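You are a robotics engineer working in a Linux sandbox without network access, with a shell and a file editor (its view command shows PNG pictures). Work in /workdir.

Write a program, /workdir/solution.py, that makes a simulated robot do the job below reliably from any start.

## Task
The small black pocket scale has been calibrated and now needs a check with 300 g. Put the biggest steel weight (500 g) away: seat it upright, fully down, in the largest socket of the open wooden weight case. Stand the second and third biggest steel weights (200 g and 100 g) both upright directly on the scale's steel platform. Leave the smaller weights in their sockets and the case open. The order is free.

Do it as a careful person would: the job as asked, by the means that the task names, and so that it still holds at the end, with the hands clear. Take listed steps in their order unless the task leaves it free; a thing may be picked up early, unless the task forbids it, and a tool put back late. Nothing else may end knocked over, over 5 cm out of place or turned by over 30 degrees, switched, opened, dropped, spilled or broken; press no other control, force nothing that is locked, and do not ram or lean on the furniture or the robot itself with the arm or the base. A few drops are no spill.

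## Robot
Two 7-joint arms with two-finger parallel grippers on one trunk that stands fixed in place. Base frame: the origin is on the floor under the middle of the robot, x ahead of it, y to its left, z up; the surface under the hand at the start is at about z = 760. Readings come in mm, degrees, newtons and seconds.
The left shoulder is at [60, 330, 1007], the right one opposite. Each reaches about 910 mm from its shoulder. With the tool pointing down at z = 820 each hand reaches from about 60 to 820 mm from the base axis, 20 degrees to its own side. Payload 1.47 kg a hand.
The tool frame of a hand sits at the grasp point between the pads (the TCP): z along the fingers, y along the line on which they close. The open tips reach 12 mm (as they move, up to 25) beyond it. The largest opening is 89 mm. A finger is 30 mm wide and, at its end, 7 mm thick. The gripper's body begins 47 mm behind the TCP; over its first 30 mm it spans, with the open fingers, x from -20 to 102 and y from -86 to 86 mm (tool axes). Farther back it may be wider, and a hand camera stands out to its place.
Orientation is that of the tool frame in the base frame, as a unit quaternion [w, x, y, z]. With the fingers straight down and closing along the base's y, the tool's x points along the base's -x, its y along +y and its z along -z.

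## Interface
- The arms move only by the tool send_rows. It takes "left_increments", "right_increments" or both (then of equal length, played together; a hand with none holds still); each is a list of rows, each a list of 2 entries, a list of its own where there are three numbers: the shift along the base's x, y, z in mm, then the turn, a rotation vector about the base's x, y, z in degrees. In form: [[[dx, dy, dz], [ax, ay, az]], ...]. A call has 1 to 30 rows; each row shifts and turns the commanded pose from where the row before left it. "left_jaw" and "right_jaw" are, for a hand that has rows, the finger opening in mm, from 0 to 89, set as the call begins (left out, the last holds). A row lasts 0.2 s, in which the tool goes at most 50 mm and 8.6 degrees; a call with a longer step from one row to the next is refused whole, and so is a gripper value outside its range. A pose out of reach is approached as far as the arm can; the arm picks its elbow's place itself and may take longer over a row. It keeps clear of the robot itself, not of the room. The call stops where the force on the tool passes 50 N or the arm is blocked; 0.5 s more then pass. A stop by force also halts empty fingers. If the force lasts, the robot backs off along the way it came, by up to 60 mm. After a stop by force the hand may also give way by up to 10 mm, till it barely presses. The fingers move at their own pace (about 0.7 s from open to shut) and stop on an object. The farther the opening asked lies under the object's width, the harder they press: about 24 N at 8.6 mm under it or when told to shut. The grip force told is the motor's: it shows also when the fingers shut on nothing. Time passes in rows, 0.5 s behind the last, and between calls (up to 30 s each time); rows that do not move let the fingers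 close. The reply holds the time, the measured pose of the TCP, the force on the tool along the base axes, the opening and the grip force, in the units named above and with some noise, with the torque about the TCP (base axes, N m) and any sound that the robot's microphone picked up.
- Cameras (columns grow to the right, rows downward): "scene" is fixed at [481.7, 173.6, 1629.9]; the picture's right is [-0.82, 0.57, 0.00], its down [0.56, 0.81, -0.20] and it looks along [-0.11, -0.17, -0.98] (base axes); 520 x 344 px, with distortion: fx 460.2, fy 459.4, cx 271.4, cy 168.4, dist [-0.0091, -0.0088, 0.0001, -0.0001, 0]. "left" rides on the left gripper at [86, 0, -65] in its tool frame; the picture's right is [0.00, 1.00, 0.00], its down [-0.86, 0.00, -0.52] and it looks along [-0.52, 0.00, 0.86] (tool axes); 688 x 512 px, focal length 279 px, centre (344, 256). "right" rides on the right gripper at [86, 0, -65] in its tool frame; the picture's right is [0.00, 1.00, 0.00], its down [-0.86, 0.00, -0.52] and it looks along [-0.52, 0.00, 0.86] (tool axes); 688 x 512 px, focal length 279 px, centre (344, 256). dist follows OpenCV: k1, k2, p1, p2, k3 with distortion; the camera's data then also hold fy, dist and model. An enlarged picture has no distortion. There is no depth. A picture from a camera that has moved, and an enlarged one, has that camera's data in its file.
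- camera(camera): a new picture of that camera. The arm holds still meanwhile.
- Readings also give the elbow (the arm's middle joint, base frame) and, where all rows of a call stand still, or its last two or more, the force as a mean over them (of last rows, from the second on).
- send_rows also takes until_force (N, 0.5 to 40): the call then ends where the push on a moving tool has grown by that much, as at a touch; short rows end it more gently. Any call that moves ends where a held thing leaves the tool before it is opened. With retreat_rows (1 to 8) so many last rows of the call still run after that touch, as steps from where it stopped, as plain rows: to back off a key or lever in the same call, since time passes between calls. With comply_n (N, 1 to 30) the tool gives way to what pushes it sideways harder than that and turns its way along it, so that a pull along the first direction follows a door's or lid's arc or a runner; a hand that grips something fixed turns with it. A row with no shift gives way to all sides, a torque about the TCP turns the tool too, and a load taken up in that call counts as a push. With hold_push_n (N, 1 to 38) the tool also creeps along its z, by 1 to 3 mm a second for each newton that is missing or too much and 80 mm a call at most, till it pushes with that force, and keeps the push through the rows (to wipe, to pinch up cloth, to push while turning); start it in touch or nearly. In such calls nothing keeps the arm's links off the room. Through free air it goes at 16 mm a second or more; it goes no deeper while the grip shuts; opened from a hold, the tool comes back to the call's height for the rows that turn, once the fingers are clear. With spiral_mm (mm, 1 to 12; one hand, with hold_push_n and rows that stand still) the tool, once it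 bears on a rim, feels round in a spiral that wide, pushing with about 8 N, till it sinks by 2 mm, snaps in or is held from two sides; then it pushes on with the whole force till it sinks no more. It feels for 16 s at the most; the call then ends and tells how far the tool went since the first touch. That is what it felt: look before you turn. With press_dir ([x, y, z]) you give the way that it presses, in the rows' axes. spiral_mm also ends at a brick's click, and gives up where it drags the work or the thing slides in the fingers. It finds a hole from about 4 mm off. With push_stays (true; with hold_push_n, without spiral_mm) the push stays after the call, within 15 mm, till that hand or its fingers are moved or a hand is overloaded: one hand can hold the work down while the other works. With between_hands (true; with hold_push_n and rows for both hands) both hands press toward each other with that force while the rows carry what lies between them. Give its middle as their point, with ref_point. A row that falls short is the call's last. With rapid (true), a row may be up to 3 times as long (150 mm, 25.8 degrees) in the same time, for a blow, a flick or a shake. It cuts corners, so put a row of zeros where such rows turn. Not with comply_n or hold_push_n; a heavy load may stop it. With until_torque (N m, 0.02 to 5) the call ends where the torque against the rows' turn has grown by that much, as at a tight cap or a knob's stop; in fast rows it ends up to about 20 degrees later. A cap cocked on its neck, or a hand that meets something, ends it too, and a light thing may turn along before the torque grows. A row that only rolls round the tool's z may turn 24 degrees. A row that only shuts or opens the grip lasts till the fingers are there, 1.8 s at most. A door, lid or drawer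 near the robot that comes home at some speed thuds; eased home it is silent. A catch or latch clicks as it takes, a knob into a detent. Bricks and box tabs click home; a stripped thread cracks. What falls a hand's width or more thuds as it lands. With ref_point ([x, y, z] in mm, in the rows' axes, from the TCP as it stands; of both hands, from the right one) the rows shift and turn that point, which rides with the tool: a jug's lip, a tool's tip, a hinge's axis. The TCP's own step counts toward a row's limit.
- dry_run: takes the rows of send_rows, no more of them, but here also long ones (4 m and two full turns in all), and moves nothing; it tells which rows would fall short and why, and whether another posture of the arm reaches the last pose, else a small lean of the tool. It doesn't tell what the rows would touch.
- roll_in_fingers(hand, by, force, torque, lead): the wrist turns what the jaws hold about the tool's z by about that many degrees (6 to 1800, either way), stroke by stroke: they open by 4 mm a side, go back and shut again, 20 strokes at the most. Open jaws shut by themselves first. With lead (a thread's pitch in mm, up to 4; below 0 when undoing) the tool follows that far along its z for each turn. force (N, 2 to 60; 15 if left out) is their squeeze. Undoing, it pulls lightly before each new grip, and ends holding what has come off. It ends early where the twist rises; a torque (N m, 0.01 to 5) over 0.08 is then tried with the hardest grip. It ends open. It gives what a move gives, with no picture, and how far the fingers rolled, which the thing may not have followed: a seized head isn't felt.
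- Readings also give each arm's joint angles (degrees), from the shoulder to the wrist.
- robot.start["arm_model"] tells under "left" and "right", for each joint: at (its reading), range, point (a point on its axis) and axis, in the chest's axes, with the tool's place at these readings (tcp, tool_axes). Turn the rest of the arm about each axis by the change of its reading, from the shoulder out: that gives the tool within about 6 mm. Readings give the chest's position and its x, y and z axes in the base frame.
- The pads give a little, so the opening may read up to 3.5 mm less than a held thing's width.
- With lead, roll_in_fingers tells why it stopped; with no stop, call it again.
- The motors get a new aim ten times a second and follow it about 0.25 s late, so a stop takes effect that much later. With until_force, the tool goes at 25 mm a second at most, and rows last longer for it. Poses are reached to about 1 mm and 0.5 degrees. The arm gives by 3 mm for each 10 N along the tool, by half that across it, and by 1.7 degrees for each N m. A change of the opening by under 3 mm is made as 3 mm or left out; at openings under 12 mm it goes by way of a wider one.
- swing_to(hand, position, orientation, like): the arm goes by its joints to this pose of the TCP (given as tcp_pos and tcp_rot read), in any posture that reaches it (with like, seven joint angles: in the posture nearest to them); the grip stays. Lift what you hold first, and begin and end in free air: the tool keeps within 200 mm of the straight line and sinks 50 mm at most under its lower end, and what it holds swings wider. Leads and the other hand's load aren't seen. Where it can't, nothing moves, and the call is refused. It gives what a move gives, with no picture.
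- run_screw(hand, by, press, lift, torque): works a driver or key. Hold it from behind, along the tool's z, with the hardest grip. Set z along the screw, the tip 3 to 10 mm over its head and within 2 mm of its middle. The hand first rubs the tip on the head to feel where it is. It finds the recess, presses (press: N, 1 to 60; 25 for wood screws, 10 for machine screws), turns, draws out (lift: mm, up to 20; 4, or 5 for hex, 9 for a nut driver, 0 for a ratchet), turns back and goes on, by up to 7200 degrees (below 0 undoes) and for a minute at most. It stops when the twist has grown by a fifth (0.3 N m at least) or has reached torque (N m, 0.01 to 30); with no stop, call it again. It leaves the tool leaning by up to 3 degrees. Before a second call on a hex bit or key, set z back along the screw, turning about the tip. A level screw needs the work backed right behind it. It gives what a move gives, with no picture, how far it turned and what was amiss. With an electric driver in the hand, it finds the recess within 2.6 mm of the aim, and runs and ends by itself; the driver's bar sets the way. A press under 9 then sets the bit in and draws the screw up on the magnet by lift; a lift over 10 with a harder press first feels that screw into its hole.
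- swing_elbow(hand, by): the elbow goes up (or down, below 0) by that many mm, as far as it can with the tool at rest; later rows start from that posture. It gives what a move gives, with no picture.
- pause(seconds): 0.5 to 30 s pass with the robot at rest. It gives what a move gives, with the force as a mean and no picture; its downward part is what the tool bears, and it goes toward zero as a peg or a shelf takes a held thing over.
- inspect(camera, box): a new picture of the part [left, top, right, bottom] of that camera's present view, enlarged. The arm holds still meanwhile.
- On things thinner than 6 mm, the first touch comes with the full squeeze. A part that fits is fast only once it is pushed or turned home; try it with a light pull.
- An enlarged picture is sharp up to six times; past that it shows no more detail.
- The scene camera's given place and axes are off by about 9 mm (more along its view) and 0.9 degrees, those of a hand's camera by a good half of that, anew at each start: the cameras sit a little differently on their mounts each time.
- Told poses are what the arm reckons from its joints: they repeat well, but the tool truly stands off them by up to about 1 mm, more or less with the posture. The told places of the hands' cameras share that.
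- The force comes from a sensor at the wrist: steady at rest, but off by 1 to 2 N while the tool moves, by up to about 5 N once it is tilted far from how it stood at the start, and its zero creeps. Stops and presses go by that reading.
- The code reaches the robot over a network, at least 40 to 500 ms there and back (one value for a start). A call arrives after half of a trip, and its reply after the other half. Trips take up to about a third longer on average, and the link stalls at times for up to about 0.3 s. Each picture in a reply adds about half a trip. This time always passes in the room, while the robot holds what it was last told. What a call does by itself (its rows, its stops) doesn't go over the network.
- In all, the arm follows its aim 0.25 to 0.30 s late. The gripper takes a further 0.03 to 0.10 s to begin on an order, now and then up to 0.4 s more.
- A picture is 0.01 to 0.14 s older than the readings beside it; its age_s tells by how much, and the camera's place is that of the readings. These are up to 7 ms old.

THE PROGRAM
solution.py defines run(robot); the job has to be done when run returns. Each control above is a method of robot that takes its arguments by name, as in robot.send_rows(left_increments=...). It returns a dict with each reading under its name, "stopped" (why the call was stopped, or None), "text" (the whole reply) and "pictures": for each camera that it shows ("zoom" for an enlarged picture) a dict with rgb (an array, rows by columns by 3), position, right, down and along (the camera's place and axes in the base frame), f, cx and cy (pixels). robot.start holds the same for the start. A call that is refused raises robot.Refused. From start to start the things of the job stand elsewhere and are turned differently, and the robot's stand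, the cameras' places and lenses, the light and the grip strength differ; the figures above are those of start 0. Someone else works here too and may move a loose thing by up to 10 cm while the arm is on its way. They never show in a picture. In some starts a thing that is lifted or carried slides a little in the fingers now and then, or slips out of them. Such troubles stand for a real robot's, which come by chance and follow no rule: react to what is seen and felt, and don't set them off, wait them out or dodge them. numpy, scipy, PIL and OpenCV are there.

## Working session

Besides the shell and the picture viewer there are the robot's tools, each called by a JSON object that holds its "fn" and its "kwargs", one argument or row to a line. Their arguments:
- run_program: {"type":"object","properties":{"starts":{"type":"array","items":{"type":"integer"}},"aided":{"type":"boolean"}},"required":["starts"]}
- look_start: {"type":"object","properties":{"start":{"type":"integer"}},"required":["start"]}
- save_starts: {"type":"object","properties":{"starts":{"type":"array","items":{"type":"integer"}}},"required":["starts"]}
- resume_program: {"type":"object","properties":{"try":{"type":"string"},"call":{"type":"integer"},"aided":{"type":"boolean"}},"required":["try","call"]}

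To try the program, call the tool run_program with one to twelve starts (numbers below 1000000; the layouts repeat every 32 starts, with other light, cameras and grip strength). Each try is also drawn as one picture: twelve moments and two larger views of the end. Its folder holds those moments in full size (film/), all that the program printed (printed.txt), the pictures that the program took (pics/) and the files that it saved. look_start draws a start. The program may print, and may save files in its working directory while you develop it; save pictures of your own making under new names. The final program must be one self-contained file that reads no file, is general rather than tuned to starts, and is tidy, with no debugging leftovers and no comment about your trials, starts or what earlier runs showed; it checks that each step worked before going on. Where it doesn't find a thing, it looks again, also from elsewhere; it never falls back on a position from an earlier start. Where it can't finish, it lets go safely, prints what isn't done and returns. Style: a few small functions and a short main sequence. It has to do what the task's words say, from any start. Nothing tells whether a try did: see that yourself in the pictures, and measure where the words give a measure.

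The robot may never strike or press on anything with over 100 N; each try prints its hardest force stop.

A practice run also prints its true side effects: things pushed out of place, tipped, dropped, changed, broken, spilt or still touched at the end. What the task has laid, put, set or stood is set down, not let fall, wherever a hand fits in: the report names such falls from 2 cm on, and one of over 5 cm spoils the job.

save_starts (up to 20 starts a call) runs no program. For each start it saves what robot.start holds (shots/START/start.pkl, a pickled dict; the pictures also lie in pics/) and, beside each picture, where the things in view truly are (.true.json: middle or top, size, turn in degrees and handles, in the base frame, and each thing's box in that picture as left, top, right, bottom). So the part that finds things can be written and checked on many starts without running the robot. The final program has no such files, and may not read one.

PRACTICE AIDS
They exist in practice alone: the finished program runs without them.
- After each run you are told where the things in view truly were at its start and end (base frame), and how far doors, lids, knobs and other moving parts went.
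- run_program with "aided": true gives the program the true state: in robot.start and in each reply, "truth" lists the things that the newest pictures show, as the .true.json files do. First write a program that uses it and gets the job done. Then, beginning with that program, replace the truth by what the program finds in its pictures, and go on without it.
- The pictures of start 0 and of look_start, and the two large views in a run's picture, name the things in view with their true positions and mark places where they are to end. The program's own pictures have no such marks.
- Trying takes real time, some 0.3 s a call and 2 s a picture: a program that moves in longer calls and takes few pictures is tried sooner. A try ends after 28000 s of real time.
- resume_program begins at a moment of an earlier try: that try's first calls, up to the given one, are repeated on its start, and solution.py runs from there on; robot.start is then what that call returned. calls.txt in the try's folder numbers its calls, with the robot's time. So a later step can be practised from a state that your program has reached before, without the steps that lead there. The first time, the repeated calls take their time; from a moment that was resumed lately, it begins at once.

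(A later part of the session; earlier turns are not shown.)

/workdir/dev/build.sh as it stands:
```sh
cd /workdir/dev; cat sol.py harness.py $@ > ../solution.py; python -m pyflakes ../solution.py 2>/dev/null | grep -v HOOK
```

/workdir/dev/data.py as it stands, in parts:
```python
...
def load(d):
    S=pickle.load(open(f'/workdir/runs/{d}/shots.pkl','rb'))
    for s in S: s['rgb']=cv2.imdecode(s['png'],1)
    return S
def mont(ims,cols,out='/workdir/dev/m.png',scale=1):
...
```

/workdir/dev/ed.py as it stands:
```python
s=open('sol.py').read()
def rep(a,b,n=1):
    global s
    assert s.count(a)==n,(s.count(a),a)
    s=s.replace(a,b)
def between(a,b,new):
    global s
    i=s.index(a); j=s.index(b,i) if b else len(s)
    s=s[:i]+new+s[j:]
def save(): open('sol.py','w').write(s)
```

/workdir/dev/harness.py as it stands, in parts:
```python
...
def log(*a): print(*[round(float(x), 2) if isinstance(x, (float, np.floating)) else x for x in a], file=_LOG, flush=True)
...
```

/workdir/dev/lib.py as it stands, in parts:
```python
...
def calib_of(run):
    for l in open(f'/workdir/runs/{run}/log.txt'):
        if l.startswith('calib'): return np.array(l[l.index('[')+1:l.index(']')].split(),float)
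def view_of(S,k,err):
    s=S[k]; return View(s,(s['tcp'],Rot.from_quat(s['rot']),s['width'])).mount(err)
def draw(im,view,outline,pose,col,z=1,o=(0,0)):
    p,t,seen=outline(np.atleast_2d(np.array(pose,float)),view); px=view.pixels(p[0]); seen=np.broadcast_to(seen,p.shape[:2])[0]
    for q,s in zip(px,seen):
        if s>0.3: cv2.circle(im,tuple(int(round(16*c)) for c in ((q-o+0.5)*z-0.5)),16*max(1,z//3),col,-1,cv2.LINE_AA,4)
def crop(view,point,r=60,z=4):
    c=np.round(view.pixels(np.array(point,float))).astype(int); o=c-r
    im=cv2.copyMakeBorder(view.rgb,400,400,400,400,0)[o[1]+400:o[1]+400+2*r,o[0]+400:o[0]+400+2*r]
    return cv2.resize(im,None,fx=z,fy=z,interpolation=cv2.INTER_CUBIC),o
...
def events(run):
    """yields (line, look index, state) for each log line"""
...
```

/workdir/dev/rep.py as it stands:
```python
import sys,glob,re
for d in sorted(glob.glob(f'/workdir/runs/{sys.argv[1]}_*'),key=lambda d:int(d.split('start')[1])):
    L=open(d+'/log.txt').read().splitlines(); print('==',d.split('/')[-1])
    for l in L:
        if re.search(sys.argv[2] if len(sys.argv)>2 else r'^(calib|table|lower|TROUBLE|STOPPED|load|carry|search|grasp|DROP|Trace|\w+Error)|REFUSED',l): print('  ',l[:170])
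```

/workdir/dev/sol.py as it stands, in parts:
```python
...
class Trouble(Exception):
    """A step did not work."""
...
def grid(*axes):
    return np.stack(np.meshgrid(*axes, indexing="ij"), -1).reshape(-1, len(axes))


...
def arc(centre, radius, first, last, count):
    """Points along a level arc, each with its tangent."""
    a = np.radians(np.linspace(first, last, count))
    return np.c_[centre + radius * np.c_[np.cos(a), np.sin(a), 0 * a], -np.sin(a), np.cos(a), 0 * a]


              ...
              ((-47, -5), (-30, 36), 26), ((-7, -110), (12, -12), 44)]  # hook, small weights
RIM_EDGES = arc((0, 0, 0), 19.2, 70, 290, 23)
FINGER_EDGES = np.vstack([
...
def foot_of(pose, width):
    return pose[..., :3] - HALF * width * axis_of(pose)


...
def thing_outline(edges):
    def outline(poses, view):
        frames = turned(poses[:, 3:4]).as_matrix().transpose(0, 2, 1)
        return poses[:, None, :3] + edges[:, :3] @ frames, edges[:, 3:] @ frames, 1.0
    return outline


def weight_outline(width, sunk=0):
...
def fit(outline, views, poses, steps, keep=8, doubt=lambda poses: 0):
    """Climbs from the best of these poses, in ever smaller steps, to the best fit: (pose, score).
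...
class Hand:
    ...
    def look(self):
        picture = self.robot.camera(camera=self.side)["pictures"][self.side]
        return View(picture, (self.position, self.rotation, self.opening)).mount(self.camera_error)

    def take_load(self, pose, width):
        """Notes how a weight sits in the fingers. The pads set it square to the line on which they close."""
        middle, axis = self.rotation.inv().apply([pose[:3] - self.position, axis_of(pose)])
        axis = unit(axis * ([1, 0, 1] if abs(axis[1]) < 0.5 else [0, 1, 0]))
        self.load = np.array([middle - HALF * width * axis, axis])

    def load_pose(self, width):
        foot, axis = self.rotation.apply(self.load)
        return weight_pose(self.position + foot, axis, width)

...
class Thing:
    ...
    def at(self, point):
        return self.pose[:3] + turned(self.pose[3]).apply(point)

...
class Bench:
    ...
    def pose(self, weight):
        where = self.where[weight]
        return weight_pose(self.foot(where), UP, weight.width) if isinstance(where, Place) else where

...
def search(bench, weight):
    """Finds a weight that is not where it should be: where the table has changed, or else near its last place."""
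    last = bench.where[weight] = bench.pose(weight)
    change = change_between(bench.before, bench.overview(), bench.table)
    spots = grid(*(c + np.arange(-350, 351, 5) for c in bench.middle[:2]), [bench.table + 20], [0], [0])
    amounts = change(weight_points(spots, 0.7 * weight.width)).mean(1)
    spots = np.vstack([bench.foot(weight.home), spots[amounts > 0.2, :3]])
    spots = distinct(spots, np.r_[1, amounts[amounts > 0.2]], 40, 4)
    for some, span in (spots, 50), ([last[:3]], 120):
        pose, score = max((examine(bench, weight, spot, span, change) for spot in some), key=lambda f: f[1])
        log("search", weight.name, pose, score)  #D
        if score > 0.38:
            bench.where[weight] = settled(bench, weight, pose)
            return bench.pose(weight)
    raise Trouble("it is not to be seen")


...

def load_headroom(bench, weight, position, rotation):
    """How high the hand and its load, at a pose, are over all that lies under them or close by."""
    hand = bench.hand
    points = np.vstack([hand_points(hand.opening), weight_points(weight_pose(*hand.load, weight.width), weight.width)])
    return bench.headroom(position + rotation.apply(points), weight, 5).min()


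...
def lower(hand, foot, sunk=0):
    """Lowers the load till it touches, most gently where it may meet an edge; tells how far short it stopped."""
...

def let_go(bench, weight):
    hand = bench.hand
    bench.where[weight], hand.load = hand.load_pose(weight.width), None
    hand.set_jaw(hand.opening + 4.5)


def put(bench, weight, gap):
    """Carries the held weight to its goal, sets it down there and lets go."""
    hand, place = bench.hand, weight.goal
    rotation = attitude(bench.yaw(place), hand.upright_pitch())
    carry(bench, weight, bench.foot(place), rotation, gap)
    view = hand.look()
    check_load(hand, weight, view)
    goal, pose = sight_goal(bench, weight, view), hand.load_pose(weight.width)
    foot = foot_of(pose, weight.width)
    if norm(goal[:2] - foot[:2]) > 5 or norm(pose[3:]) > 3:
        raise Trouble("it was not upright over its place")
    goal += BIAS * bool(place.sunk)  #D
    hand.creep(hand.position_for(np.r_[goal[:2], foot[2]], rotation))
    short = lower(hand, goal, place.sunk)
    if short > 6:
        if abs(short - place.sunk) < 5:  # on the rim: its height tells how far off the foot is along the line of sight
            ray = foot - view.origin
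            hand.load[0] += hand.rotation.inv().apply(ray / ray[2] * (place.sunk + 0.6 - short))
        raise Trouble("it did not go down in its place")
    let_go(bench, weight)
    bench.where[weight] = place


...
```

{"fn": "run_program", "kwargs": {
  "starts": [10,30,5,11],
  "aided": true
}}

```text
start 10: the program ran to its end; ended at 186 s after 101 calls; force stops 0; side effects: none; picture: runs/023_start10/film.png
truly, at the start (base frame, mm): calibration weight middle [584.0, 245.0, 814.0], turned -90.0 degrees; five hundred gram socket top [573.0, 74.0, 766.0], turned -90.0 degrees; two hundred gram weight middle [573.0, 27.0, 790.0], turned -109.0 degrees; pocket scale platform top [584.0, 245.0, 781.0], turned -90.0 degrees; hundred gram weight middle [573.0, -12.0, 788.0], turned -98.0 degrees; weight case lid middle [641.0, -25.0, 820.0], turned to 92.0 degrees (shut 0.0, open 92.0); case hook middle [531.0, -8.0, 775.0], turned to 70.0 degrees (shut 0.0, open 70.0); fifty gram weight middle [573.0, -46.0, 787.0], turned -87.0 degrees; twenty gram weight middle [573.0, -76.0, 787.0], turned -76.0 degrees; twenty gram weight middle [573.0, -103.0, 787.0], turned -65.0 degrees; weight case middle [570.0, -25.0, 773.0], turned -90.0 degrees; ten gram weight middle [573.0, -129.0, 787.0], turned -54.0 degrees; tare key middle [521.0, 225.0, 779.0], slid to -0.0 (shut 0.0, open 1.0); mode key middle [528.0, 225.0, 779.0], slid to -0.0 (shut 0.0, open 1.0); power key middle [534.0, 225.0, 779.0], slid to -0.0 (shut 0.0, open 1.0); tester slider middle [695.0, -187.0, 777.0], slid to 0.0 (shut 0.0, open 20.0)
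truly, at the end (base frame, mm): calibration weight middle [573.0, 74.0, 799.0], turned -90.0 degrees; five hundred gram socket top [573.0, 74.0, 766.0], turned -90.0 degrees; two hundred gram weight middle [602.0, 245.0, 806.0], turned -111.0 degrees; pocket scale platform top [584.0, 245.0, 781.0], turned -90.0 degrees; hundred gram weight middle [566.0, 245.0, 801.0], turned -98.0 degrees; mode key middle [528.0, 225.0, 779.0], slid to -0.0 (shut 0.0, open 1.0); power key middle [534.0, 225.0, 779.0], slid to -0.0 (shut 0.0, open 1.0); tare key middle [521.0, 225.0, 779.0], slid to -0.0 (shut 0.0, open 1.0); pocket scale middle [570.0, 245.0, 771.0], turned -90.0 degrees; case hook middle [531.0, -8.0, 775.0], turned to 70.0 degrees (shut 0.0, open 70.0); weighing dish middle [705.0, 425.0, 771.0], turned -90.0 degrees; weight case lid middle [641.0, -25.0, 820.0], turned to 92.0 degrees (shut 0.0, open 92.0); weight case middle [570.0, -25.0, 773.0], turned -90.0 degrees; fifty gram weight middle [573.0, -46.0, 787.0], turned -87.0 degrees; twenty gram weight middle [573.0, -76.0, 787.0], turned -76.0 degrees; woven mat middle [830.0, 130.0, 761.0], its own corners [[665.0, 360.0, 761.0], [665.0, -100.0, 761.0], [995.0, -100.0, 761.0], [995.0, 360.0, 761.0]], 100% lying open
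truly, parts that move: weight case lid turns from 0 (shut) to 92 (open) degrees: 92 at the start, 92 to 92 on the way, 92 at the end; case hook turns from 0 (shut) to 70 (open) degrees: 70 at the start, 70 to 70 on the way, 70 at the end; tare key slides from 0 (shut) to 1 (open) mm: -0 at the start, -0 to -0 on the way, -0 at the end; mode key slides from 0 (shut) to 1 (open) mm: -0 at the start, -0 to -0 on the way, -0 at the end; power key slides from 0 (shut) to 1 (open) mm: -0 at the start, -0 to -0 on the way, -0 at the end; tester slider slides from 0 (shut) to 20 (open) mm: 0 at the start, 0 to 0 on the way, 0 at the end
Done.

start 30: the program ran to its end; ended at 171 s after 104 calls; force stops 0; side effects: none; picture: runs/023_start30/film.png
truly, at the start (base frame, mm): calibration weight middle [534.0, 139.0, 814.0], turned -90.0 degrees; five hundred gram socket top [523.0, -32.0, 766.0], turned -90.0 degrees; two hundred gram weight middle [523.0, -79.0, 790.0], turned -109.0 degrees; pocket scale platform top [534.0, 139.0, 781.0], turned -90.0 degrees; hundred gram weight middle [523.0, -119.0, 788.0], turned -98.0 degrees; tare key middle [471.0, 119.0, 779.0], slid to -0.0 (shut 0.0, open 1.0); mode key middle [478.0, 119.0, 780.0], slid to -0.0 (shut 0.0, open 1.0); power key middle [484.0, 119.0, 780.0], slid to -0.0 (shut 0.0, open 1.0); pocket scale middle [520.0, 139.0, 771.0], turned -90.0 degrees; case hook middle [481.0, -114.0, 775.0], turned to 70.0 degrees (shut 0.0, open 70.0); fifty gram weight middle [523.0, -153.0, 787.0], turned -87.0 degrees; weight case lid middle [590.0, -131.0, 820.0], turned to 92.0 degrees (shut 0.0, open 92.0); twenty gram weight middle [523.0, -182.0, 787.0], turned -76.0 degrees; weight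 case middle [520.0, -131.0, 773.0], turned -90.0 degrees; twenty gram weight middle [523.0, -209.0, 787.0], turned -65.0 degrees; ten gram weight middle [523.0, -235.0, 787.0], turned -54.0 degrees
truly, at the end (base frame, mm): calibration weight middle [523.0, -33.0, 799.0], turned -90.0 degrees; five hundred gram socket top [523.0, -32.0, 766.0], turned -90.0 degrees; two hundred gram weight middle [553.0, 139.0, 806.0], turned -111.0 degrees; pocket scale platform top [534.0, 139.0, 781.0], turned -90.0 degrees; hundred gram weight middle [517.0, 140.0, 801.0], turned -98.0 degrees; power key middle [484.0, 119.0, 779.0], slid to -0.0 (shut 0.0, open 1.0); mode key middle [478.0, 119.0, 779.0], slid to -0.0 (shut 0.0, open 1.0); tare key middle [471.0, 119.0, 779.0], slid to -0.0 (shut 0.0, open 1.0); pocket scale middle [520.0, 139.0, 771.0], turned -90.0 degrees; case hook middle [481.0, -114.0, 775.0], turned to 70.0 degrees (shut 0.0, open 70.0); weight case lid middle [591.0, -131.0, 820.0], turned to 92.0 degrees (shut 0.0, open 92.0); weight case middle [520.0, -131.0, 773.0], turned -90.0 degrees; fifty gram weight middle [523.0, -153.0, 787.0], turned -87.0 degrees; woven mat middle [780.0, 130.0, 761.0], its own corners [[615.0, 360.0, 761.0], [615.0, -100.0, 761.0], [945.0, -100.0, 761.0], [945.0, 360.0, 761.0]], 100% lying open; twenty gram weight middle [523.0, -182.0, 787.0], turned -76.0 degrees; weighing dish middle [655.0, 425.0, 771.0], turned -90.0 degrees
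truly, parts that move: tare key slides from 0 (shut) to 1 (open) mm: -0 at the start, -0 to -0 on the way, -0 at the end; mode key slides from 0 (shut) to 1 (open) mm: -0 at the start, -0 to -0 on the way, -0 at the end; power key slides from 0 (shut) to 1 (open) mm: -0 at the start, -0 to -0 on the way, -0 at the end; case hook turns from 0 (shut) to 70 (open) degrees: 70 at the start, 70 to 70 on the way, 70 at the end; weight case lid turns from 0 (shut) to 92 (open) degrees: 92 at the start, 92 to 92 on the way, 92 at the end; tester slider slides from 0 (shut) to 20 (open) mm: 0 at the start, 0 to 0 on the way, 0 at the end
The 200 g weight: it was not upright over its place.
Done.

start 5: the program ran to its end; ended at 375 s after 338 calls; force stops 0; side effects: none; picture: runs/023_start5/film.png
truly, at the start (base frame, mm): calibration weight middle [634.0, -14.0, 814.0], turned -90.0 degrees; five hundred gram socket top [623.0, -185.0, 766.0], turned -90.0 degrees; two hundred gram weight middle [623.0, -232.0, 790.0], turned -109.0 degrees; pocket scale platform top [634.0, -14.0, 781.0], turned -90.0 degrees; hundred gram weight middle [623.0, -272.0, 788.0], turned -98.0 degrees; case hook middle [581.0, -267.0, 775.0], turned to 70.0 degrees (shut 0.0, open 70.0); fifty gram weight middle [623.0, -306.0, 787.0], turned -87.0 degrees; tare key middle [571.0, -34.0, 779.0], slid to -0.0 (shut 0.0, open 1.0); weight case middle [620.0, -284.0, 773.0], turned -90.0 degrees; twenty gram weight middle [623.0, -335.0, 787.0], turned -76.0 degrees; mode key middle [578.0, -34.0, 780.0], slid to -0.0 (shut 0.0, open 1.0); power key middle [584.0, -34.0, 780.0], slid to -0.0 (shut 0.0, open 1.0); weight case lid middle [690.0, -284.0, 820.0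], turned to 92.0 degrees (shut 0.0, open 92.0); twenty gram weight middle [623.0, -362.0, 787.0], turned -65.0 degrees; ten gram weight middle [623.0, -388.0, 787.0], turned -54.0 degrees; pocket scale middle [620.0, -14.0, 771.0], turned -90.0 degrees
truly, at the end (base frame, mm): calibration weight middle [623.0, -185.0, 799.0], turned -86.0 degrees; five hundred gram socket top [623.0, -185.0, 766.0], turned -90.0 degrees; two hundred gram weight middle [653.0, -14.0, 806.0], turned -111.0 degrees; pocket scale platform top [634.0, -14.0, 781.0], turned -90.0 degrees; hundred gram weight middle [620.0, -14.0, 801.0], turned -109.0 degrees; mode key middle [578.0, -34.0, 779.0], slid to -0.0 (shut 0.0, open 1.0); power key middle [584.0, -34.0, 779.0], slid to -0.0 (shut 0.0, open 1.0); tare key middle [571.0, -34.0, 779.0], slid to -0.0 (shut 0.0, open 1.0); pocket scale middle [620.0, -14.0, 771.0], turned -90.0 degrees; case hook middle [581.0, -267.0, 775.0], turned to 70.0 degrees (shut 0.0, open 70.0); weight case lid middle [690.0, -284.0, 820.0], turned to 92.0 degrees (shut 0.0, open 92.0); weight case middle [620.0, -284.0, 773.0], turned -90.0 degrees; fifty gram weight middle [623.0, -306.0, 787.0], turned -87.0 degrees; twenty gram weight middle [623.0, -335.0, 787.0], turned -76.0 degrees; woven mat middle [880.0, 80.0, 761.0], its own corners [[715.0, 310.0, 761.0], [715.0, -150.0, 761.0], [1045.0, -150.0, 761.0], [1045.0, 310.0, 761.0]], 100% lying open; twenty gram weight middle [623.0, -362.0, 787.0], turned -65.0 degrees
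truly, parts that move: case hook turns from 0 (shut) to 70 (open) degrees: 70 at the start, 70 to 70 on the way, 70 at the end; tare key slides from 0 (shut) to 1 (open) mm: -0 at the start, -0 to -0 on the way, -0 at the end; mode key slides from 0 (shut) to 1 (open) mm: -0 at the start, -0 to -0 on the way, -0 at the end; power key slides from 0 (shut) to 1 (open) mm: -0 at the start, -0 to -0 on the way, -0 at the end; weight case lid turns from 0 (shut) to 92 (open) degrees: 92 at the start, 92 to 92 on the way, 92 at the end; right work table drawer slides from 0 (shut) to 661 (open) mm: 0 at the start, 0 to 0 on the way, 0 at the end; tester slider slides from 0 (shut) to 20 (open) mm: 0 at the start, 0 to 0 on the way, 0 at the end; tester needle turns from -44 (shut) to 46 (open) degrees: -44 at the start, -44 to -44 on the way, -44 at the end
The 500 g weight: it did not go down in its place.
The 500 g weight: it did not go down in its place.
The 200 g weight: it slipped in the fingers.
The 100 g weight: it slipped in the fingers.
The 100 g weight: the fingers find no room around it.
Done.

start 11: the program ran to its end; ended at 177 s after 101 calls; force stops 0; side effects: none; picture: runs/023_start11/film.png
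truly, at the start (base frame, mm): calibration weight middle [634.0, 271.0, 814.0], turned -90.0 degrees; five hundred gram socket top [623.0, 100.0, 766.0], turned -90.0 degrees; two hundred gram weight middle [623.0, 53.0, 790.0], turned -109.0 degrees; pocket scale platform top [634.0, 271.0, 781.0], turned -90.0 degrees; hundred gram weight middle [623.0, 13.0, 788.0], turned -98.0 degrees; twenty gram weight middle [623.0, -77.0, 787.0], turned -65.0 degrees; twenty gram weight middle [623.0, -50.0, 787.0], turned -76.0 degrees; ten gram weight middle [623.0, -103.0, 787.0], turned -54.0 degrees; fifty gram weight middle [623.0, -21.0, 787.0], turned -87.0 degrees; weight case lid middle [691.0, 1.0, 820.0], turned to 92.0 degrees (shut 0.0, open 92.0); case hook middle [581.0, 18.0, 775.0], turned to 70.0 degrees (shut 0.0, open 70.0); weight case middle [620.0, 1.0, 773.0], turned -90.0 degrees; tare key middle [571.0, 251.0, 780.0], slid to -0.0 (shut 0.0, open 1.0); mode key middle [578.0, 251.0, 779.0], slid to -0.0 (shut 0.0, open 1.0); pocket scale middle [620.0, 271.0, 771.0], turned -90.0 degrees; tester slider middle [744.0, -187.0, 777.0], slid to 0.0 (shut 0.0, open 20.0)
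truly, at the end (base frame, mm): calibration weight middle [623.0, 100.0, 799.0], turned -90.0 degrees; five hundred gram socket top [623.0, 100.0, 766.0], turned -90.0 degrees; two hundred gram weight middle [651.0, 271.0, 806.0], turned -109.0 degrees; pocket scale platform top [634.0, 271.0, 781.0], turned -90.0 degrees; hundred gram weight middle [615.0, 271.0, 801.0], turned -98.0 degrees; power key middle [584.0, 251.0, 779.0], slid to -0.0 (shut 0.0, open 1.0); mode key middle [578.0, 251.0, 779.0], slid to -0.0 (shut 0.0, open 1.0); tare key middle [571.0, 251.0, 779.0], slid to -0.0 (shut 0.0, open 1.0); pocket scale middle [620.0, 271.0, 771.0], turned -90.0 degrees; weighing dish middle [755.0, 425.0, 771.0], turned -90.0 degrees; case hook middle [581.0, 18.0, 775.0], turned to 70.0 degrees (shut 0.0, open 70.0); weight case lid middle [691.0, 1.0, 820.0], turned to 92.0 degrees (shut 0.0, open 92.0); weight case middle [620.0, 1.0, 773.0], turned -90.0 degrees; fifty gram weight middle [623.0, -21.0, 787.0], turned -87.0 degrees; small weighing dish middle [850.0, 425.0, 768.0], turned -90.0 degrees; twenty gram weight middle [623.0, -50.0, 787.0], turned -76.0 degrees
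truly, parts that move: weight case lid turns from 0 (shut) to 92 (open) degrees: 92 at the start, 92 to 92 on the way, 92 at the end; case hook turns from 0 (shut) to 70 (open) degrees: 70 at the start, 70 to 70 on the way, 70 at the end; tare key slides from 0 (shut) to 1 (open) mm: -0 at the start, -0 to -0 on the way, -0 at the end; mode key slides from 0 (shut) to 1 (open) mm: -0 at the start, -0 to -0 on the way, -0 at the end; tester slider slides from 0 (shut) to 20 (open) mm: 0 at the start, 0 to 0 on the way, 0 at the end; power key slides from 0 (shut) to 1 (open) mm: -0 at the start, -0 to -0 on the way, -0 at the end
Done.
```

```bash
cd /workdir/dev; for r in ../runs/023_*; do echo $(basename $r) $(grep "^lower" $r/log.txt | sed 's/lower//; s/  */ /g'); done; grep "^load\|^rim\|^lower\|TROUBLE\|^sight\|^grasp\|TRUE calib\|TRUE two\|TRUE hund\|^search" ../runs/023_start5/log.txt | sed 's/  */ /g' | cut -c1-110 | head -90
```

```text
023_start10 [ 0.19 -0.32 -0.45] [-0.73 -0.02 -0.22] [ 0.11 -0.09 0.2 ]
023_start11 [ 0.88 0.14 -0.68] [ 0.21 -0.03 -0.28] [ 0.25 -0.34 -0.47]
023_start30 [ 0.54 -0.62 -0.42] [ 0.14 0.4 -0.9 ] [0.32 0.3 0.44]
023_start5 [ 0.07 -0.06 20.42] [-0.13 0.4 20.12] [ 0.27 -0.29 3.05] [-0.29 -0.23 0.53] [ 0.29 -0.67 -0.39]
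 TRUE calibration weight [634. -14. 814.] -90.0 0
 TRUE two hundred gram weight [ 623. -232. 790.] -109.0 0
 TRUE hundred gram weight [ 623. -272. 788.] -98.0 0
sight 500 g [634.06 -12.92 814.07 0. 0. ] [-0.26 -0.07] 0.75
grasp 2.5 [-15. 0. 0.] [-3.88 0. 27.19] 52 38
sight 500 g [634.48 -13.13 814.07 0. 0. ] [ 0.16 -0.28] 1.06
 TRUE calibration weight [634. -14. 823.] -90.0 0
 TRUE calibration weight [634. -15. 825.] -90.0 0
load 500 g [-1.16 2.99 0. 0. ] 0.84
 TRUE calibration weight [ 624. -136. 825.] -90.0 0
 TRUE calibration weight [ 619. -185. 825.] -90.0 0
load 500 g [ 1.32 -2.57 0. 0. ] 0.82
rim [-0.28 0.61] 0.93
 TRUE calibration weight [ 622. -186. 826.] -90.0 0
 TRUE calibration weight [ 622. -186. 823.] -90.0 0
 TRUE calibration weight [ 622. -186. 821.] -90.0 0
 TRUE calibration weight [ 622. -186. 819.] -90.0 0
lower [ 0.07 -0.06 20.42]
TROUBLE 500 g it did not go down in its place
 TRUE calibration weight [ 622. -186. 838.] -90.0 0
load 500 g [-0.12 -0.01 0. 0. ] 0.62
load 500 g [0.3 0.63 0. 0. ] 0.69
rim [-0.13 0.07] 1.44
 TRUE calibration weight [ 622. -185. 823.] -89.0 0
 TRUE calibration weight [ 621. -185. 821.] -89.0 0
 TRUE calibration weight [ 621. -185. 819.] -89.0 1
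lower [-0.13 0.4 20.12]
TROUBLE 500 g it did not go down in its place
 TRUE calibration weight [ 621. -185. 849.] -89.0 1
load 500 g [-0.16 0.47 -1.54 1.34] 0.58
 TRUE calibration weight [ 623. -186. 847.] -90.0 0
load 500 g [-0.21 0.62 0. 0. ] 0.77
rim [0.2 0. ] 1.61
 TRUE calibration weight [ 622. -186. 819.] -86.0 1
 TRUE calibration weight [ 622. -186. 811.] -86.0 0
 TRUE calibration weight [ 623. -186. 799.] -86.0 0
lower [ 0.27 -0.29 3.05]
sight 500 g [ 622.91 -185.05 799.07 0. 0. ] [ 0.09 -0.09] 0.78
sight 200 g [ 623.6 -231.85 789.87 0. 0. ] [0.71 0.07] 0.74
sight 200 g [ 623.47 -231.87 789.87 0. 0. ] [0.58 0.04] 0.9
TROUBLE 200 g it slipped in the fingers
search 200 g [ 623.13 -230.79 790.56 -1.27 -1.16] 0.51
sight 200 g [ 621.79 -231.12 789.87 0. 0. ] [-0.84 0.79] 0.94
 TRUE two hundred gram weight [ 622. -233. 819.] -109.0 0
load 200 g [-0.19 0.74 0. 0. ] 1.08
 TRUE two hundred gram weight [ 567. -163. 807.] -111.0 1
 TRUE two hundred gram weight [630. -54. 812.] -111.0 1
 TRUE two hundred gram weight [652. -15. 811.] -111.0 1
load 200 g [-0.49 -3.2 0. 0. ] 0.79
 TRUE two hundred gram weight [652. -15. 810.] -111.0 1
 TRUE two hundred gram weight [653. -14. 807.] -111.0 1
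lower [-0.29 -0.23 0.53]
sight 200 g [652.12 -13.51 805.37 0. 0. ] [ 0.92 -0.24] 0.7
sight 100 g [ 621.67 -270.52 787.15 0. 0. ] [-0.3 0.52] 0.76
sight 100 g [ 622.7 -270.45 787.15 0. 0. ] [0.72 0.6 ] 0.9
 TRUE hundred gram weight [ 623. -271. 814.] -98.0 0
load 100 g [0.57 1.31 0. 0. ] 0.84
 TRUE hundred gram weight [ 544. -325. 771.] 78.0 90
TROUBLE 100 g it slipped in the fingers
 TRUE hundred gram weight [ 531. -389. 771.] 78.0 90
search 100 g [1018.14 111.61 773.55 103.32 50.08] 0.59
TROUBLE 100 g the fingers find no room around it
search 100 g [ 529.66 -388.05 771.12 -87.53 17.36] 0.48
grasp 2.5 [-120. 11.22 -180. ] [-22.96 4.55 17.49] 36 22
sight 100 g [ 531.84 -387.52 771.01 -90.71 19.33] [2.17 0.53] 0.6
 TRUE hundred gram weight [ 531. -388. 781.] 77.0 90
load 100 g [-1.49 1.16 0. 0. ] 0.52
 TRUE hundred gram weight [ 548. -270. 805.] 77.0 90
 TRUE hundred gram weight [ 558. -137. 783.] 92.0 81
 TRUE hundred gram weight [617. -15. 813.] -110.0 6
load 100 g [ 1.23 -0.98 0. 0. ] 0.49
 TRUE hundred gram weight [616. -15. 807.] -110.0 6
 TRUE hundred gram weight [617. -15. 805.] -110.0 6
 TRUE hundred gram weight [617. -15. 802.] -110.0 6
lower [ 0.29 -0.67 -0.39]
 TRUE hundred gram weight [620. -14. 801.] -109.0 0
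sight 100 g [618.05 -13.07 800.15 0. 0. ] [4. 0.23] 0.97
sight 500 g [ 621.9 -184.49 799.07 0. 0. ] [ 0.25 -0.16] 0.82
sight 200 g [651.79 -13.26 805.37 0. 0. ] [ 1.03 -0.17] 0.55
sight 100 g [618.17 -12.95 800.15 0. 0. ] [4.2 0.25] 1.0
```

```bash
cd /workdir/dev; cat > bias_rep.py <<'E'
import glob,re,sys,numpy as np
out=[]
for d in sorted(g for p in sys.argv[1:] for g in glob.glob(f'/workdir/runs/{p}_*')):
    try: L=open(d+'/log.txt').read().splitlines()
    except: continue
    sock=None; last=[]; seen=False; txt=''
    vec=lambda l: np.array(l[l.index('[')+1:l.index(']')].split(),float)
    for l in L:
        if 'TRUE five hundred gram socket' in l or 'TRUE weight case [' in l:
            if 'case' in l: sock=vec(l)[:2]+[2.7,99.2]
        if l.startswith('rim'): seen=True; last=[]
        if seen and 'TRUE calibration' in l and 818<=vec(l)[2]<=824: last.append(vec(l)[:2])
        if seen and l.startswith('lower') and '[' in l:
            seen=False
            if last and sock is not None:
                e=np.mean(last,0)-sock; out.append([*e,vec(l)[2]]); txt+=f' ({e[0]:.1f},{e[1]:.1f}){"MISS%.1f"%vec(l)[2] if vec(l)[2]>6 else ""}'
    print(d.split('/')[-1],txt[:150])
out=np.array(out); ok=np.abs(out[:,:2]).max(1)<2.5; print(len(out),out[ok].mean(0),out[ok].std(0))
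E
python bias_rep.py 015 016 017 018 019 020 021 023 2>&1 | tail -40
```

```text
015_start8  (0.3,-0.2)
015_start9  (-0.7,-0.2)MISS19.5 (1.3,-0.2)
016_start1  (0.3,-1.2)
016_start10  (-0.7,-1.2)
016_start12  (0.3,-1.2)
016_start15  (1.3,-1.2)
016_start16  (-0.7,-0.2)
016_start2  (-0.7,-0.2)MISS20.4 (0.3,-0.2)
016_start3  (0.3,-1.2)
016_start30 
018_start10  (-2.2,-0.2)MISS19.5 (-2.7,0.3)MISS18.8 (-3.7,0.8)MISS19.3 (-1.2,0.8)MISS18.4 (-5.7,-0.2)MISS19.3 (-3.2,0.8)MISS19.3 (-2.7,0.8)MISS18.6 (-4.2,0.8)MISS
018_start30  (-0.7,0.3)MISS19.5 (-0.7,-0.2)
018_start7  (0.3,-0.2)
019_start12  (-2.7,0.8)MISS20.0 (-2.7,-1.2)
019_start16  (0.8,-1.7)MISS19.1 (-0.7,-0.2)MISS19.2 (0.3,-0.2)MISS19.4 (1.3,-0.2)
019_start3  (0.3,0.8)
019_start8  (0.8,-0.7)MISS18.9 (-1.7,0.8)MISS20.2 (0.3,-1.2)MISS21.1 (-2.7,-0.2)MISS20.4 (-1.7,-1.2)
020_start15  (-0.7,0.8)
020_start9  (-0.7,-1.2)
021_start1  (2.3,-2.2)MISS20.4 (1.3,-0.2)
021_start16  (0.3,-1.2)
021_start3  (-2.7,0.8)MISS19.7 (-0.7,-0.2)
021_start7  (-3.7,-2.2)MISS17.6 (-4.7,-0.2)MISS17.1 (-6.7,0.3)MISS18.7 (-1.2,-0.2)MISS18.3 (-0.7,-0.2)
023_start10  (0.8,-0.7)
023_start11  (0.3,-1.2)
023_start30  (-0.2,-0.2)
023_start5  (-0.7,-1.2)MISS20.4 (-1.4,-0.2)MISS20.1 (-0.7,-1.2)
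63 [-0.29469697 -0.38181818  8.67340909] [1.01092375 0.7544633  9.85448627]
```

```bash
cd /workdir/dev; cat > t23.py <<'E'
from lib import *
R=np.arange(18.6,20.7,0.3); T=[]; X=[]; Y=[]
for run in sorted(glob.glob('/workdir/runs/02[013]_*')):
    run=run.split('/')[-1]; S=data.load(run); err=calib_of(run); n=0
    for l,k,b in events(run):
        if l.startswith('rim') and n<2:
            n+=1; v=view_of(S,k,err); case=b.things['case']; g=case.at((2.5,99.2,25))
            res=[fit(thing_outline(arc((0,0,0),r,70,290,23)),[v],np.r_[g,case.pose[3]],(1,1,0,0)) for r in R]
            T.append([s for p,s in res]); X.append([p[0]-g[0] for p,s in res]); Y.append([p[1]-g[1] for p,s in res])
print(R); print(np.mean(T,0)); print(np.mean(X,0)); print(np.mean(Y,0)); print(R[np.argmax(T,1)])
E
python t23.py
```

```text
[18.6 18.9 19.2 19.5 19.8 20.1 20.4]
[1.07 1.14 1.22 1.26 1.24 1.21 1.15]
[-0.68 -0.36  0.02  0.36  0.77  1.16  1.51]
[0.14 0.14 0.14 0.14 0.14 0.14 0.08]
[19.5 19.8 19.5 19.5 19.8 19.2 19.5 19.5 19.5 19.5 19.5 19.8 19.5 19.5]
```

```bash
cd /workdir/dev; cat > e.py <<'E'
exec(open('ed.py').read())
rep("arc((0, 0, 0), 19.2, 70, 290, 23)","arc((0, 0, 0), 19.55, 70, 290, 23)")
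between('    short = lower(hand, goal, place.sunk)','    let_go(bench, weight)\n    bench.where[weight] = place','''    short = lower(hand, goal, place.sunk)
    if short > 6:
        if abs(short - place.sunk) < 5:
            check_on_rim(hand, weight, goal[2] + place.sunk)
        raise Trouble("it did not go down in its place")
''')
rep('''def load_headroom(''','''def check_on_rim(hand, weight, z):
    """Measures how the weight sits in the fingers while it rests on a rim, which tells its height."""
    pose = hand.load_pose(weight.width)
    pose[2] += z - foot_of(pose, weight.width)[2]
    around, leans = np.arange(-8, 9, 2), np.arange(-8, 9, 4)
    poses = pose + grid(around, around, [0], leans, leans)
    pose, score = fit(weight_outline(weight.width), [hand.look()], poses, (1.5, 1.5, 0, 3, 3))
    log("load on rim", foot_of(pose, weight.width) - foot_of(hand.load_pose(weight.width), weight.width), pose, score)  #D
    if score > 0.35:
        hand.take_load(pose, weight.width)


def load_headroom(''')
rep('''    spots = grid(*(c + np.arange(-350, 351, 5) for c in bench.middle[:2]), [bench.table + 20], [0], [0])
''','''    x, y, _ = bench.middle
    spots = grid(np.arange(x - 300, x + 200, 5), np.arange(y - 450, y + 450, 5), [bench.table + 20], [0], [0])
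''')
save()
E
python e.py; cat > bias.py <<'E'
_rng = np.random.default_rng(int(time.time() * 1000) % 10**8)
_n = [0]
_put = put
def put(bench, weight, gap):
    """spoils the idea of how the load sits, once for each of three rounds"""
    if _n[0] % 2 == 0 and _n[0] < 6:
        h = bench.hand; p = h.load_pose(38); p += [_rng.choice([-1, 1]) * _rng.uniform(2, 4), 0, _rng.uniform(-2, 2), _rng.uniform(-2, 2), 0]
        log("lower spoilt", p - h.load_pose(38)); h.take_load(p, 38)
    _n[0] += 1
    _put(bench, weight, gap)
_bring = bring
def bring(bench, weight):
    if weight.width == 38: _bring(bench, weight)
E
sh build.sh bias.py
```

```text
(no output)
```

{"fn": "run_program", "kwargs": {
  "starts": [13,14,17],
  "aided": true
}}

```text
start 13: the program ran to its end; ended at 142 s after 82 calls; force stops 0; side effects: none; picture: runs/024_start13/film.png
truly, at the start (base frame, mm): calibration weight middle [634.0, 82.0, 814.0], turned -90.0 degrees; five hundred gram socket top [623.0, -89.0, 766.0], turned -90.0 degrees; two hundred gram weight middle [623.0, -136.0, 790.0], turned -109.0 degrees; pocket scale platform top [634.0, 82.0, 781.0], turned -90.0 degrees; hundred gram weight middle [623.0, -176.0, 788.0], turned -98.0 degrees; case hook middle [581.0, -171.0, 775.0], turned to 70.0 degrees (shut 0.0, open 70.0); tare key middle [571.0, 62.0, 779.0], slid to -0.0 (shut 0.0, open 1.0); mode key middle [578.0, 62.0, 779.0], slid to -0.0 (shut 0.0, open 1.0); power key middle [584.0, 62.0, 780.0], slid to -0.0 (shut 0.0, open 1.0); fifty gram weight middle [623.0, -210.0, 787.0], turned -87.0 degrees; twenty gram weight middle [623.0, -239.0, 787.0], turned -76.0 degrees; twenty gram weight middle [623.0, -266.0, 787.0], turned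 -65.0 degrees; weight case middle [620.0, -188.0, 773.0], turned -90.0 degrees; ten gram weight middle [623.0, -292.0, 787.0], turned -54.0 degrees; pocket scale middle [620.0, 82.0, 771.0], turned -90.0 degrees; weight case lid middle [690.0, -188.0, 820.0], turned to 92.0 degrees (shut 0.0, open 92.0)
truly, at the end (base frame, mm): calibration weight middle [624.0, -89.0, 799.0], turned -94.0 degrees; five hundred gram socket top [623.0, -89.0, 766.0], turned -90.0 degrees; two hundred gram weight middle [623.0, -136.0, 790.0], turned -109.0 degrees; pocket scale platform top [634.0, 82.0, 781.0], turned -90.0 degrees; hundred gram weight middle [623.0, -176.0, 788.0], turned -98.0 degrees; case hook middle [581.0, -171.0, 775.0], turned to 70.0 degrees (shut 0.0, open 70.0); weight case lid middle [691.0, -188.0, 820.0], turned to 92.0 degrees (shut 0.0, open 92.0); fifty gram weight middle [623.0, -210.0, 787.0], turned -87.0 degrees; weight case middle [620.0, -188.0, 773.0], turned -90.0 degrees; twenty gram weight middle [623.0, -239.0, 787.0], turned -76.0 degrees; power key middle [584.0, 62.0, 780.0], slid to -0.0 (shut 0.0, open 1.0); mode key middle [578.0, 62.0, 780.0], slid to -0.0 (shut 0.0, open 1.0); tare key middle [571.0, 62.0, 780.0], slid to -0.0 (shut 0.0, open 1.0); twenty gram weight middle [623.0, -266.0, 787.0], turned -65.0 degrees; pocket scale middle [620.0, 82.0, 771.0], turned -90.0 degrees; ten gram weight middle [623.0, -292.0, 787.0], turned -54.0 degrees
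truly, parts that move: case hook turns from 0 (shut) to 70 (open) degrees: 70 at the start, 70 to 70 on the way, 70 at the end; tare key slides from 0 (shut) to 1 (open) mm: -0 at the start, -0 to -0 on the way, -0 at the end; mode key slides from 0 (shut) to 1 (open) mm: -0 at the start, -0 to -0 on the way, -0 at the end; power key slides from 0 (shut) to 1 (open) mm: -0 at the start, -0 to -0 on the way, -0 at the end; weight case lid turns from 0 (shut) to 92 (open) degrees: 92 at the start, 92 to 92 on the way, 92 at the end; tester slider slides from 0 (shut) to 20 (open) mm: 0 at the start, 0 to 0 on the way, 0 at the end; left work table drawer slides from 0 (shut) to 661 (open) mm: 0 at the start, 0 to 0 on the way, 0 at the end
The 500 g weight: it slipped in the fingers.
Not in place: the 200 g weight, the 100 g weight.

start 14: the program ran to its end; ended at 199 s after 127 calls; force stops 0; side effects: none; picture: runs/024_start14/film.png
truly, at the start (base frame, mm): calibration weight middle [584.0, 90.0, 814.0], turned -90.0 degrees; five hundred gram socket top [573.0, -81.0, 766.0], turned -90.0 degrees; two hundred gram weight middle [573.0, -128.0, 790.0], turned -109.0 degrees; pocket scale platform top [584.0, 90.0, 781.0], turned -90.0 degrees; hundred gram weight middle [573.0, -168.0, 788.0], turned -98.0 degrees; case hook middle [531.0, -163.0, 775.0], turned to 70.0 degrees (shut 0.0, open 70.0); fifty gram weight middle [573.0, -202.0, 787.0], turned -87.0 degrees; twenty gram weight middle [573.0, -231.0, 787.0], turned -76.0 degrees; twenty gram weight middle [573.0, -258.0, 787.0], turned -65.0 degrees; ten gram weight middle [573.0, -284.0, 787.0], turned -54.0 degrees; weight case middle [570.0, -180.0, 773.0],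 turned -90.0 degrees; weight case lid middle [640.0, -180.0, 820.0], turned to 92.0 degrees (shut 0.0, open 92.0); tare key middle [521.0, 70.0, 779.0], slid to -0.0 (shut 0.0, open 1.0); mode key middle [528.0, 70.0, 779.0], slid to -0.0 (shut 0.0, open 1.0); power key middle [534.0, 70.0, 779.0], slid to -0.0 (shut 0.0, open 1.0); pocket scale middle [570.0, 90.0, 771.0], turned -90.0 degrees
truly, at the end (base frame, mm): calibration weight middle [573.0, -81.0, 799.0], turned -91.0 degrees; five hundred gram socket top [573.0, -81.0, 766.0], turned -90.0 degrees; two hundred gram weight middle [573.0, -128.0, 790.0], turned -109.0 degrees; pocket scale platform top [584.0, 90.0, 781.0], turned -90.0 degrees; hundred gram weight middle [573.0, -168.0, 788.0], turned -98.0 degrees; case hook middle [531.0, -163.0, 775.0], turned to 70.0 degrees (shut 0.0, open 70.0); weight case lid middle [640.0, -180.0, 820.0], turned to 92.0 degrees (shut 0.0, open 92.0); fifty gram weight middle [573.0, -202.0, 787.0], turned -87.0 degrees; weight case middle [570.0, -180.0, 773.0], turned -90.0 degrees; twenty gram weight middle [573.0, -231.0, 787.0], turned -76.0 degrees; power key middle [534.0, 70.0, 780.0], slid to -0.0 (shut 0.0, open 1.0); mode key middle [528.0, 70.0, 780.0], slid to -0.0 (shut 0.0, open 1.0); tare key middle [521.0, 70.0, 780.0], slid to -0.0 (shut 0.0, open 1.0); twenty gram weight middle [573.0, -258.0, 787.0], turned -65.0 degrees; pocket scale middle [570.0, 90.0, 771.0], turned -90.0 degrees; ten gram weight middle [573.0, -284.0, 787.0], turned -54.0 degrees
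truly, parts that move: case hook turns from 0 (shut) to 70 (open) degrees: 70 at the start, 70 to 70 on the way, 70 at the end; weight case lid turns from 0 (shut) to 92 (open) degrees: 92 at the start, 92 to 92 on the way, 92 at the end; tare key slides from 0 (shut) to 1 (open) mm: -0 at the start, -0 to -0 on the way, -0 at the end; mode key slides from 0 (shut) to 1 (open) mm: -0 at the start, -0 to -0 on the way, -0 at the end; power key slides from 0 (shut) to 1 (open) mm: -0 at the start, -0 to -0 on the way, -0 at the end; left work table drawer slides from 0 (shut) to 661 (open) mm: 0 at the start, 0 to 0 on the way, 0 at the end
The 500 g weight: something was in the way.
The 500 g weight: it did not go down in its place.
The 500 g weight: it did not go down in its place.
The 500 g weight: it did not go down in its place.
The 500 g weight: it did not go down in its place.
Not in place: the 200 g weight, the 100 g weight.

start 17: the program ran to its end; ended at 84 s after 44 calls; force stops 0; side effects: none; picture: runs/024_start17/film.png
truly, at the start (base frame, mm): calibration weight middle [550.0, 150.0, 814.0], turned -90.0 degrees; five hundred gram socket top [539.0, -21.0, 766.0], turned -90.0 degrees; two hundred gram weight middle [539.0, -68.0, 790.0], turned -109.0 degrees; pocket scale platform top [550.0, 150.0, 781.0], turned -90.0 degrees; hundred gram weight middle [539.0, -108.0, 788.0], turned -98.0 degrees; tare key middle [487.0, 130.0, 779.0], slid to -0.0 (shut 0.0, open 1.0); mode key middle [494.0, 130.0, 779.0], slid to -0.0 (shut 0.0, open 1.0); power key middle [500.0, 130.0, 780.0], slid to -0.0 (shut 0.0, open 1.0); pocket scale middle [536.0, 150.0, 771.0], turned -90.0 degrees; case hook middle [497.0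, -103.0, 775.0], turned to 70.0 degrees (shut 0.0, open 70.0); fifty gram weight middle [539.0, -142.0, 787.0], turned -87.0 degrees; weight case lid middle [607.0, -120.0, 820.0], turned to 92.0 degrees (shut 0.0, open 92.0); twenty gram weight middle [539.0, -171.0, 787.0], turned -76.0 degrees; weighing dish middle [705.0, 375.0, 771.0], turned -90.0 degrees; weight case middle [536.0, -120.0, 773.0], turned -90.0 degrees; twenty gram weight middle [539.0, -198.0, 787.0], turned -65.0 degrees
truly, at the end (base frame, mm): calibration weight middle [537.0, -22.0, 799.0], turned -90.0 degrees; five hundred gram socket top [539.0, -21.0, 766.0], turned -90.0 degrees; two hundred gram weight middle [538.0, -69.0, 790.0], turned -108.0 degrees; pocket scale platform top [550.0, 150.0, 781.0], turned -90.0 degrees; hundred gram weight middle [539.0, -108.0, 788.0], turned -98.0 degrees; case hook middle [497.0, -103.0, 775.0], turned to 70.0 degrees (shut 0.0, open 70.0); weight case lid middle [606.0, -120.0, 820.0], turned to 92.0 degrees (shut 0.0, open 92.0); fifty gram weight middle [539.0, -142.0, 787.0], turned -87.0 degrees; weight case middle [536.0, -120.0, 773.0], turned -90.0 degrees; twenty gram weight middle [539.0, -171.0, 787.0], turned -76.0 degrees; power key middle [500.0, 130.0, 780.0], slid to -0.0 (shut 0.0, open 1.0); mode key middle [494.0, 130.0, 780.0], slid to -0.0 (shut 0.0, open 1.0); tare key middle [487.0, 130.0, 780.0], slid to -0.0 (shut 0.0, open 1.0); twenty gram weight middle [539.0, -198.0, 787.0], turned -65.0 degrees; pocket scale middle [536.0, 150.0, 771.0], turned -90.0 degrees; ten gram weight middle [539.0, -224.0, 787.0], turned -54.0 degrees
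truly, parts that move: tare key slides from 0 (shut) to 1 (open) mm: -0 at the start, -0 to -0 on the way, -0 at the end; mode key slides from 0 (shut) to 1 (open) mm: -0 at the start, -0 to -0 on the way, -0 at the end; power key slides from 0 (shut) to 1 (open) mm: -0 at the start, -0 to -0 on the way, -0 at the end; case hook turns from 0 (shut) to 70 (open) degrees: 70 at the start, 70 to 70 on the way, 70 at the end; weight case lid turns from 0 (shut) to 92 (open) degrees: 92 at the start, 92 to 92 on the way, 92 at the end
Not in place: the 200 g weight, the 100 g weight.
```

```bash
cd /workdir/dev; for s in 14; do echo == $s; grep "^load\|^rim\|^lower\|TROUBLE\|^sight\|^grasp\|TRUE calib\|^search\|^carry" ../runs/024_start$s/log.txt | sed 's/  */ /g; s/TRUE calibration weight/T/' | cut -c1-110 | head -90; done; python rep.py 024 '^(load|lower|TROUBLE)' | sed 's/  */ /g' | grep -A12 "start13\|start17" | grep -v start14 | cut -c1-100 | head -30
```

```text
== 14
 T [584. 90. 814.] -90.0 0
sight 500 g [584.06 90.35 814.36 0. 0. ] [-0.43 0. ] 0.87
grasp 2.5 [-15. 0. 0.] [-3.88 0. 27.19] 52 38
sight 500 g [583.76 90.08 814.36 0. 0. ] [-0.73 -0.27] 1.12
 T [584. 89. 824.] -90.0 0
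load 500 g [-0.11 -0.11 0. 0. ] 0.86
lower spoilt [ 2.46 0. 1.51 -1.49 0. ]
carry 0.05 35 [962, 1634]
 T [583. 58. 815.] -90.0 7
TROUBLE 500 g something was in the way
 T [583. 58. 824.] -90.0 7
load 500 g [ 0.66 -12.73 0. 0. ] 0.33
carry 0.06 28 [1033, 1913]
 T [572. -64. 827.] -90.0 8
 T [571. -78. 828.] -90.0 8
load 500 g [ 0. -12.94 0. 0. ] 0.37
rim [0.47 0.13] 1.16
 T [571. -78. 824.] -90.0 8
 T [571. -79. 822.] -90.0 8
 T [571. -79. 819.] -90.0 8
lower [ 0.44 0.35 19.51]
load on rim [ 2.74 4.71 -0.31] [575.19 -79.51 818.36 -1.99 -6.68] 0.9
TROUBLE 500 g it did not go down in its place
 T [571. -79. 850.] -90.0 8
load 500 g [-0.03 -0.42 0. 0. ] 0.37
lower spoilt [ 3.17 0. 0.55 -1.01 0. ]
carry -0.55 1 [112, 1837]
 T [564. -80. 850.] -90.0 8
load 500 g [ 0.15 -1.36 0. 0. ] 0.38
rim [ 0.41 -0.03] 1.53
 T [566. -81. 850.] -90.0 8
 T [565. -81. 826.] -90.0 8
 T [566. -81. 824.] -90.0 8
 T [566. -80. 821.] -90.0 8
lower [ 0.04 -0.03 18.47]
load on rim [-1. 3.22 0.71] [571.86 -81.72 818.36 0.38 -6.09] 0.84
TROUBLE 500 g it did not go down in its place
 T [566. -81. 860.] -90.0 8
load 500 g [1.2 0.11 0. 0. ] 0.38
carry 25.2 18 [1086, 2124]
 T [572. 4. 835.] -90.0 8
load 500 g [-0.71 0.01 0. 0. ] 0.44
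 T [571. 5. 801.] -90.0 8
 T [571. 5. 799.] -90.0 8
 T [572. 5. 795.] -90.0 8
lower [0. 0.2 0.06]
 T [570. 8. 793.] -92.0 0
search 500 g [569.71 7.46 793.01 0. -0.07] 0.81
grasp 2.5 [-15. 0.13 0. ] [-3.88 -0.01 27.19] 52 38
sight 500 g [569.02 7.79 793.36 0. 0. ] [-0.69 0.33] 0.96
 T [570. 7. 803.] -90.0 0
load 500 g [-0.21 0.17 1.6 -0.24] 0.75
carry 0.02 18 [491, 778]
 T [571. -81. 828.] -91.0 0
load 500 g [ 0.2 -0.41 0. 0. ] 0.84
rim [0.54 0.23] 1.28
 T [572. -81. 824.] -90.0 0
 T [573. -81. 822.] -90.0 0
 T [572. -81. 818.] -90.0 0
lower [-0.24 0. 17.84]
load on rim [-0.98 0.3 1.17] [571.3 -80.84 818.36 -0.3 0.17] 0.93
TROUBLE 500 g it did not go down in its place
 T [572. -81. 839.] -90.0 0
load 500 g [-0.29 0.08 0. 0. ] 0.87
lower spoilt [ 2.03 0. -0.87 0.1 0. ]
carry -0.02 1 [90, 1406]
load 500 g [ 0.42 -0.94 0. 0. ] 0.73
rim [ 0.46 -0.04] 1.48
 T [571. -82. 824.] -90.0 0
 T [571. -81. 819.] -90.0 0
lower [ 0.17 0.13 18.64]
load on rim [2.17 0.27 0.35] [574.18 -80.75 818.36 -1.62 -0.34] 0.8
TROUBLE 500 g it did not go down in its place
 T [571. -82. 849.] -90.0 0
load 500 g [-0.17 0.57 -2.26 2.13] 0.75
carry 0.04 1 [110, 1749]
load 500 g [-0.44 0.03 0. 0. ] 0.92
rim [ 0.52 -0.14] 1.68
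 T [572. -81. 823.] -90.0 0
 T [573. -81. 821.] -90.0 0
 T [573. -81. 815.] -90.0 0
 T [573. -81. 799.] -90.0 0
lower [ 0.22 0.26 -0.38]
sight 500 g [572.57 -80.6 799.36 0. 0. ] [0.11 0.32] 0.76
sight 500 g [572.25 -80.75 799.36 0. 0. ] [-0.09 0.5 ] 0.71
== 024_start13
 load 500 g [-0.23 1.59 0. 0. ] 0.82
 lower spoilt [-3.38 0. 1.43 -0.5 0. ]
 TROUBLE 500 g it slipped in the fingers
 load 500 g [0.17 0.52 0. 0. ] 0.81
 load 500 g [-0.46 -1.59 0. 0. ] 0.92
 lower [1.01 0.28 0.33]
 load 500 g [-0.11 -0.11 0. 0. ] 0.86
 lower spoilt [ 2.46 0. 1.51 -1.49 0. ]
 TROUBLE 500 g something was in the way
 load 500 g [ 0.66 -12.73 0. 0. ] 0.33
 load 500 g [ 0. -12.94 0. 0. ] 0.37
--
== 024_start17
 load 500 g [-0.2 -0.08 0. 0. ] 0.69
 lower spoilt [-2.52 0. 1.84 1.71 0. ]
 load 500 g [ 0.67 -1.95 1.94 -2.47] 0.51
 lower [-0.24 0.33 -0.7 ]
```

```bash
cd /workdir/dev; cat > t24.py <<'E'
from lib import *
run='024_start14'; S=data.load(run); err=calib_of(run); ims=[]
for l,k,b in events(run):
    if l.startswith('load on rim'):
        p=np.array(l[l.rindex('[')+1:l.rindex(']')].split(),float); v=view_of(S,k,err)
        im,o=crop(v,p[:3],r=105,z=2); im0=im.copy(); draw(im,v,weight_outline(38),p,(255,0,0),2,o)
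        t=S[k]['truth']['calibration weight']; print(k,t['c'],t['tilt'],p,S[k]['width'])
        ims.append((im0,im))
data.mont([a for a,b in ims]+[b for a,b in ims],4)
E
python t24.py
```

```text
12 [571. -79. 819.] 8 [575.19 -79.51 818.36  -1.99  -6.68] 38.1
15 [566. -80. 821.] 8 [571.86 -81.72 818.36   0.38  -6.09] 38.1
34 [572. -81. 818.] 0 [571.3  -80.84 818.36  -0.3    0.17] 38.1
37 [571. -81. 819.] 0 [574.18 -80.75 818.36  -1.62  -0.34] 38.1
```

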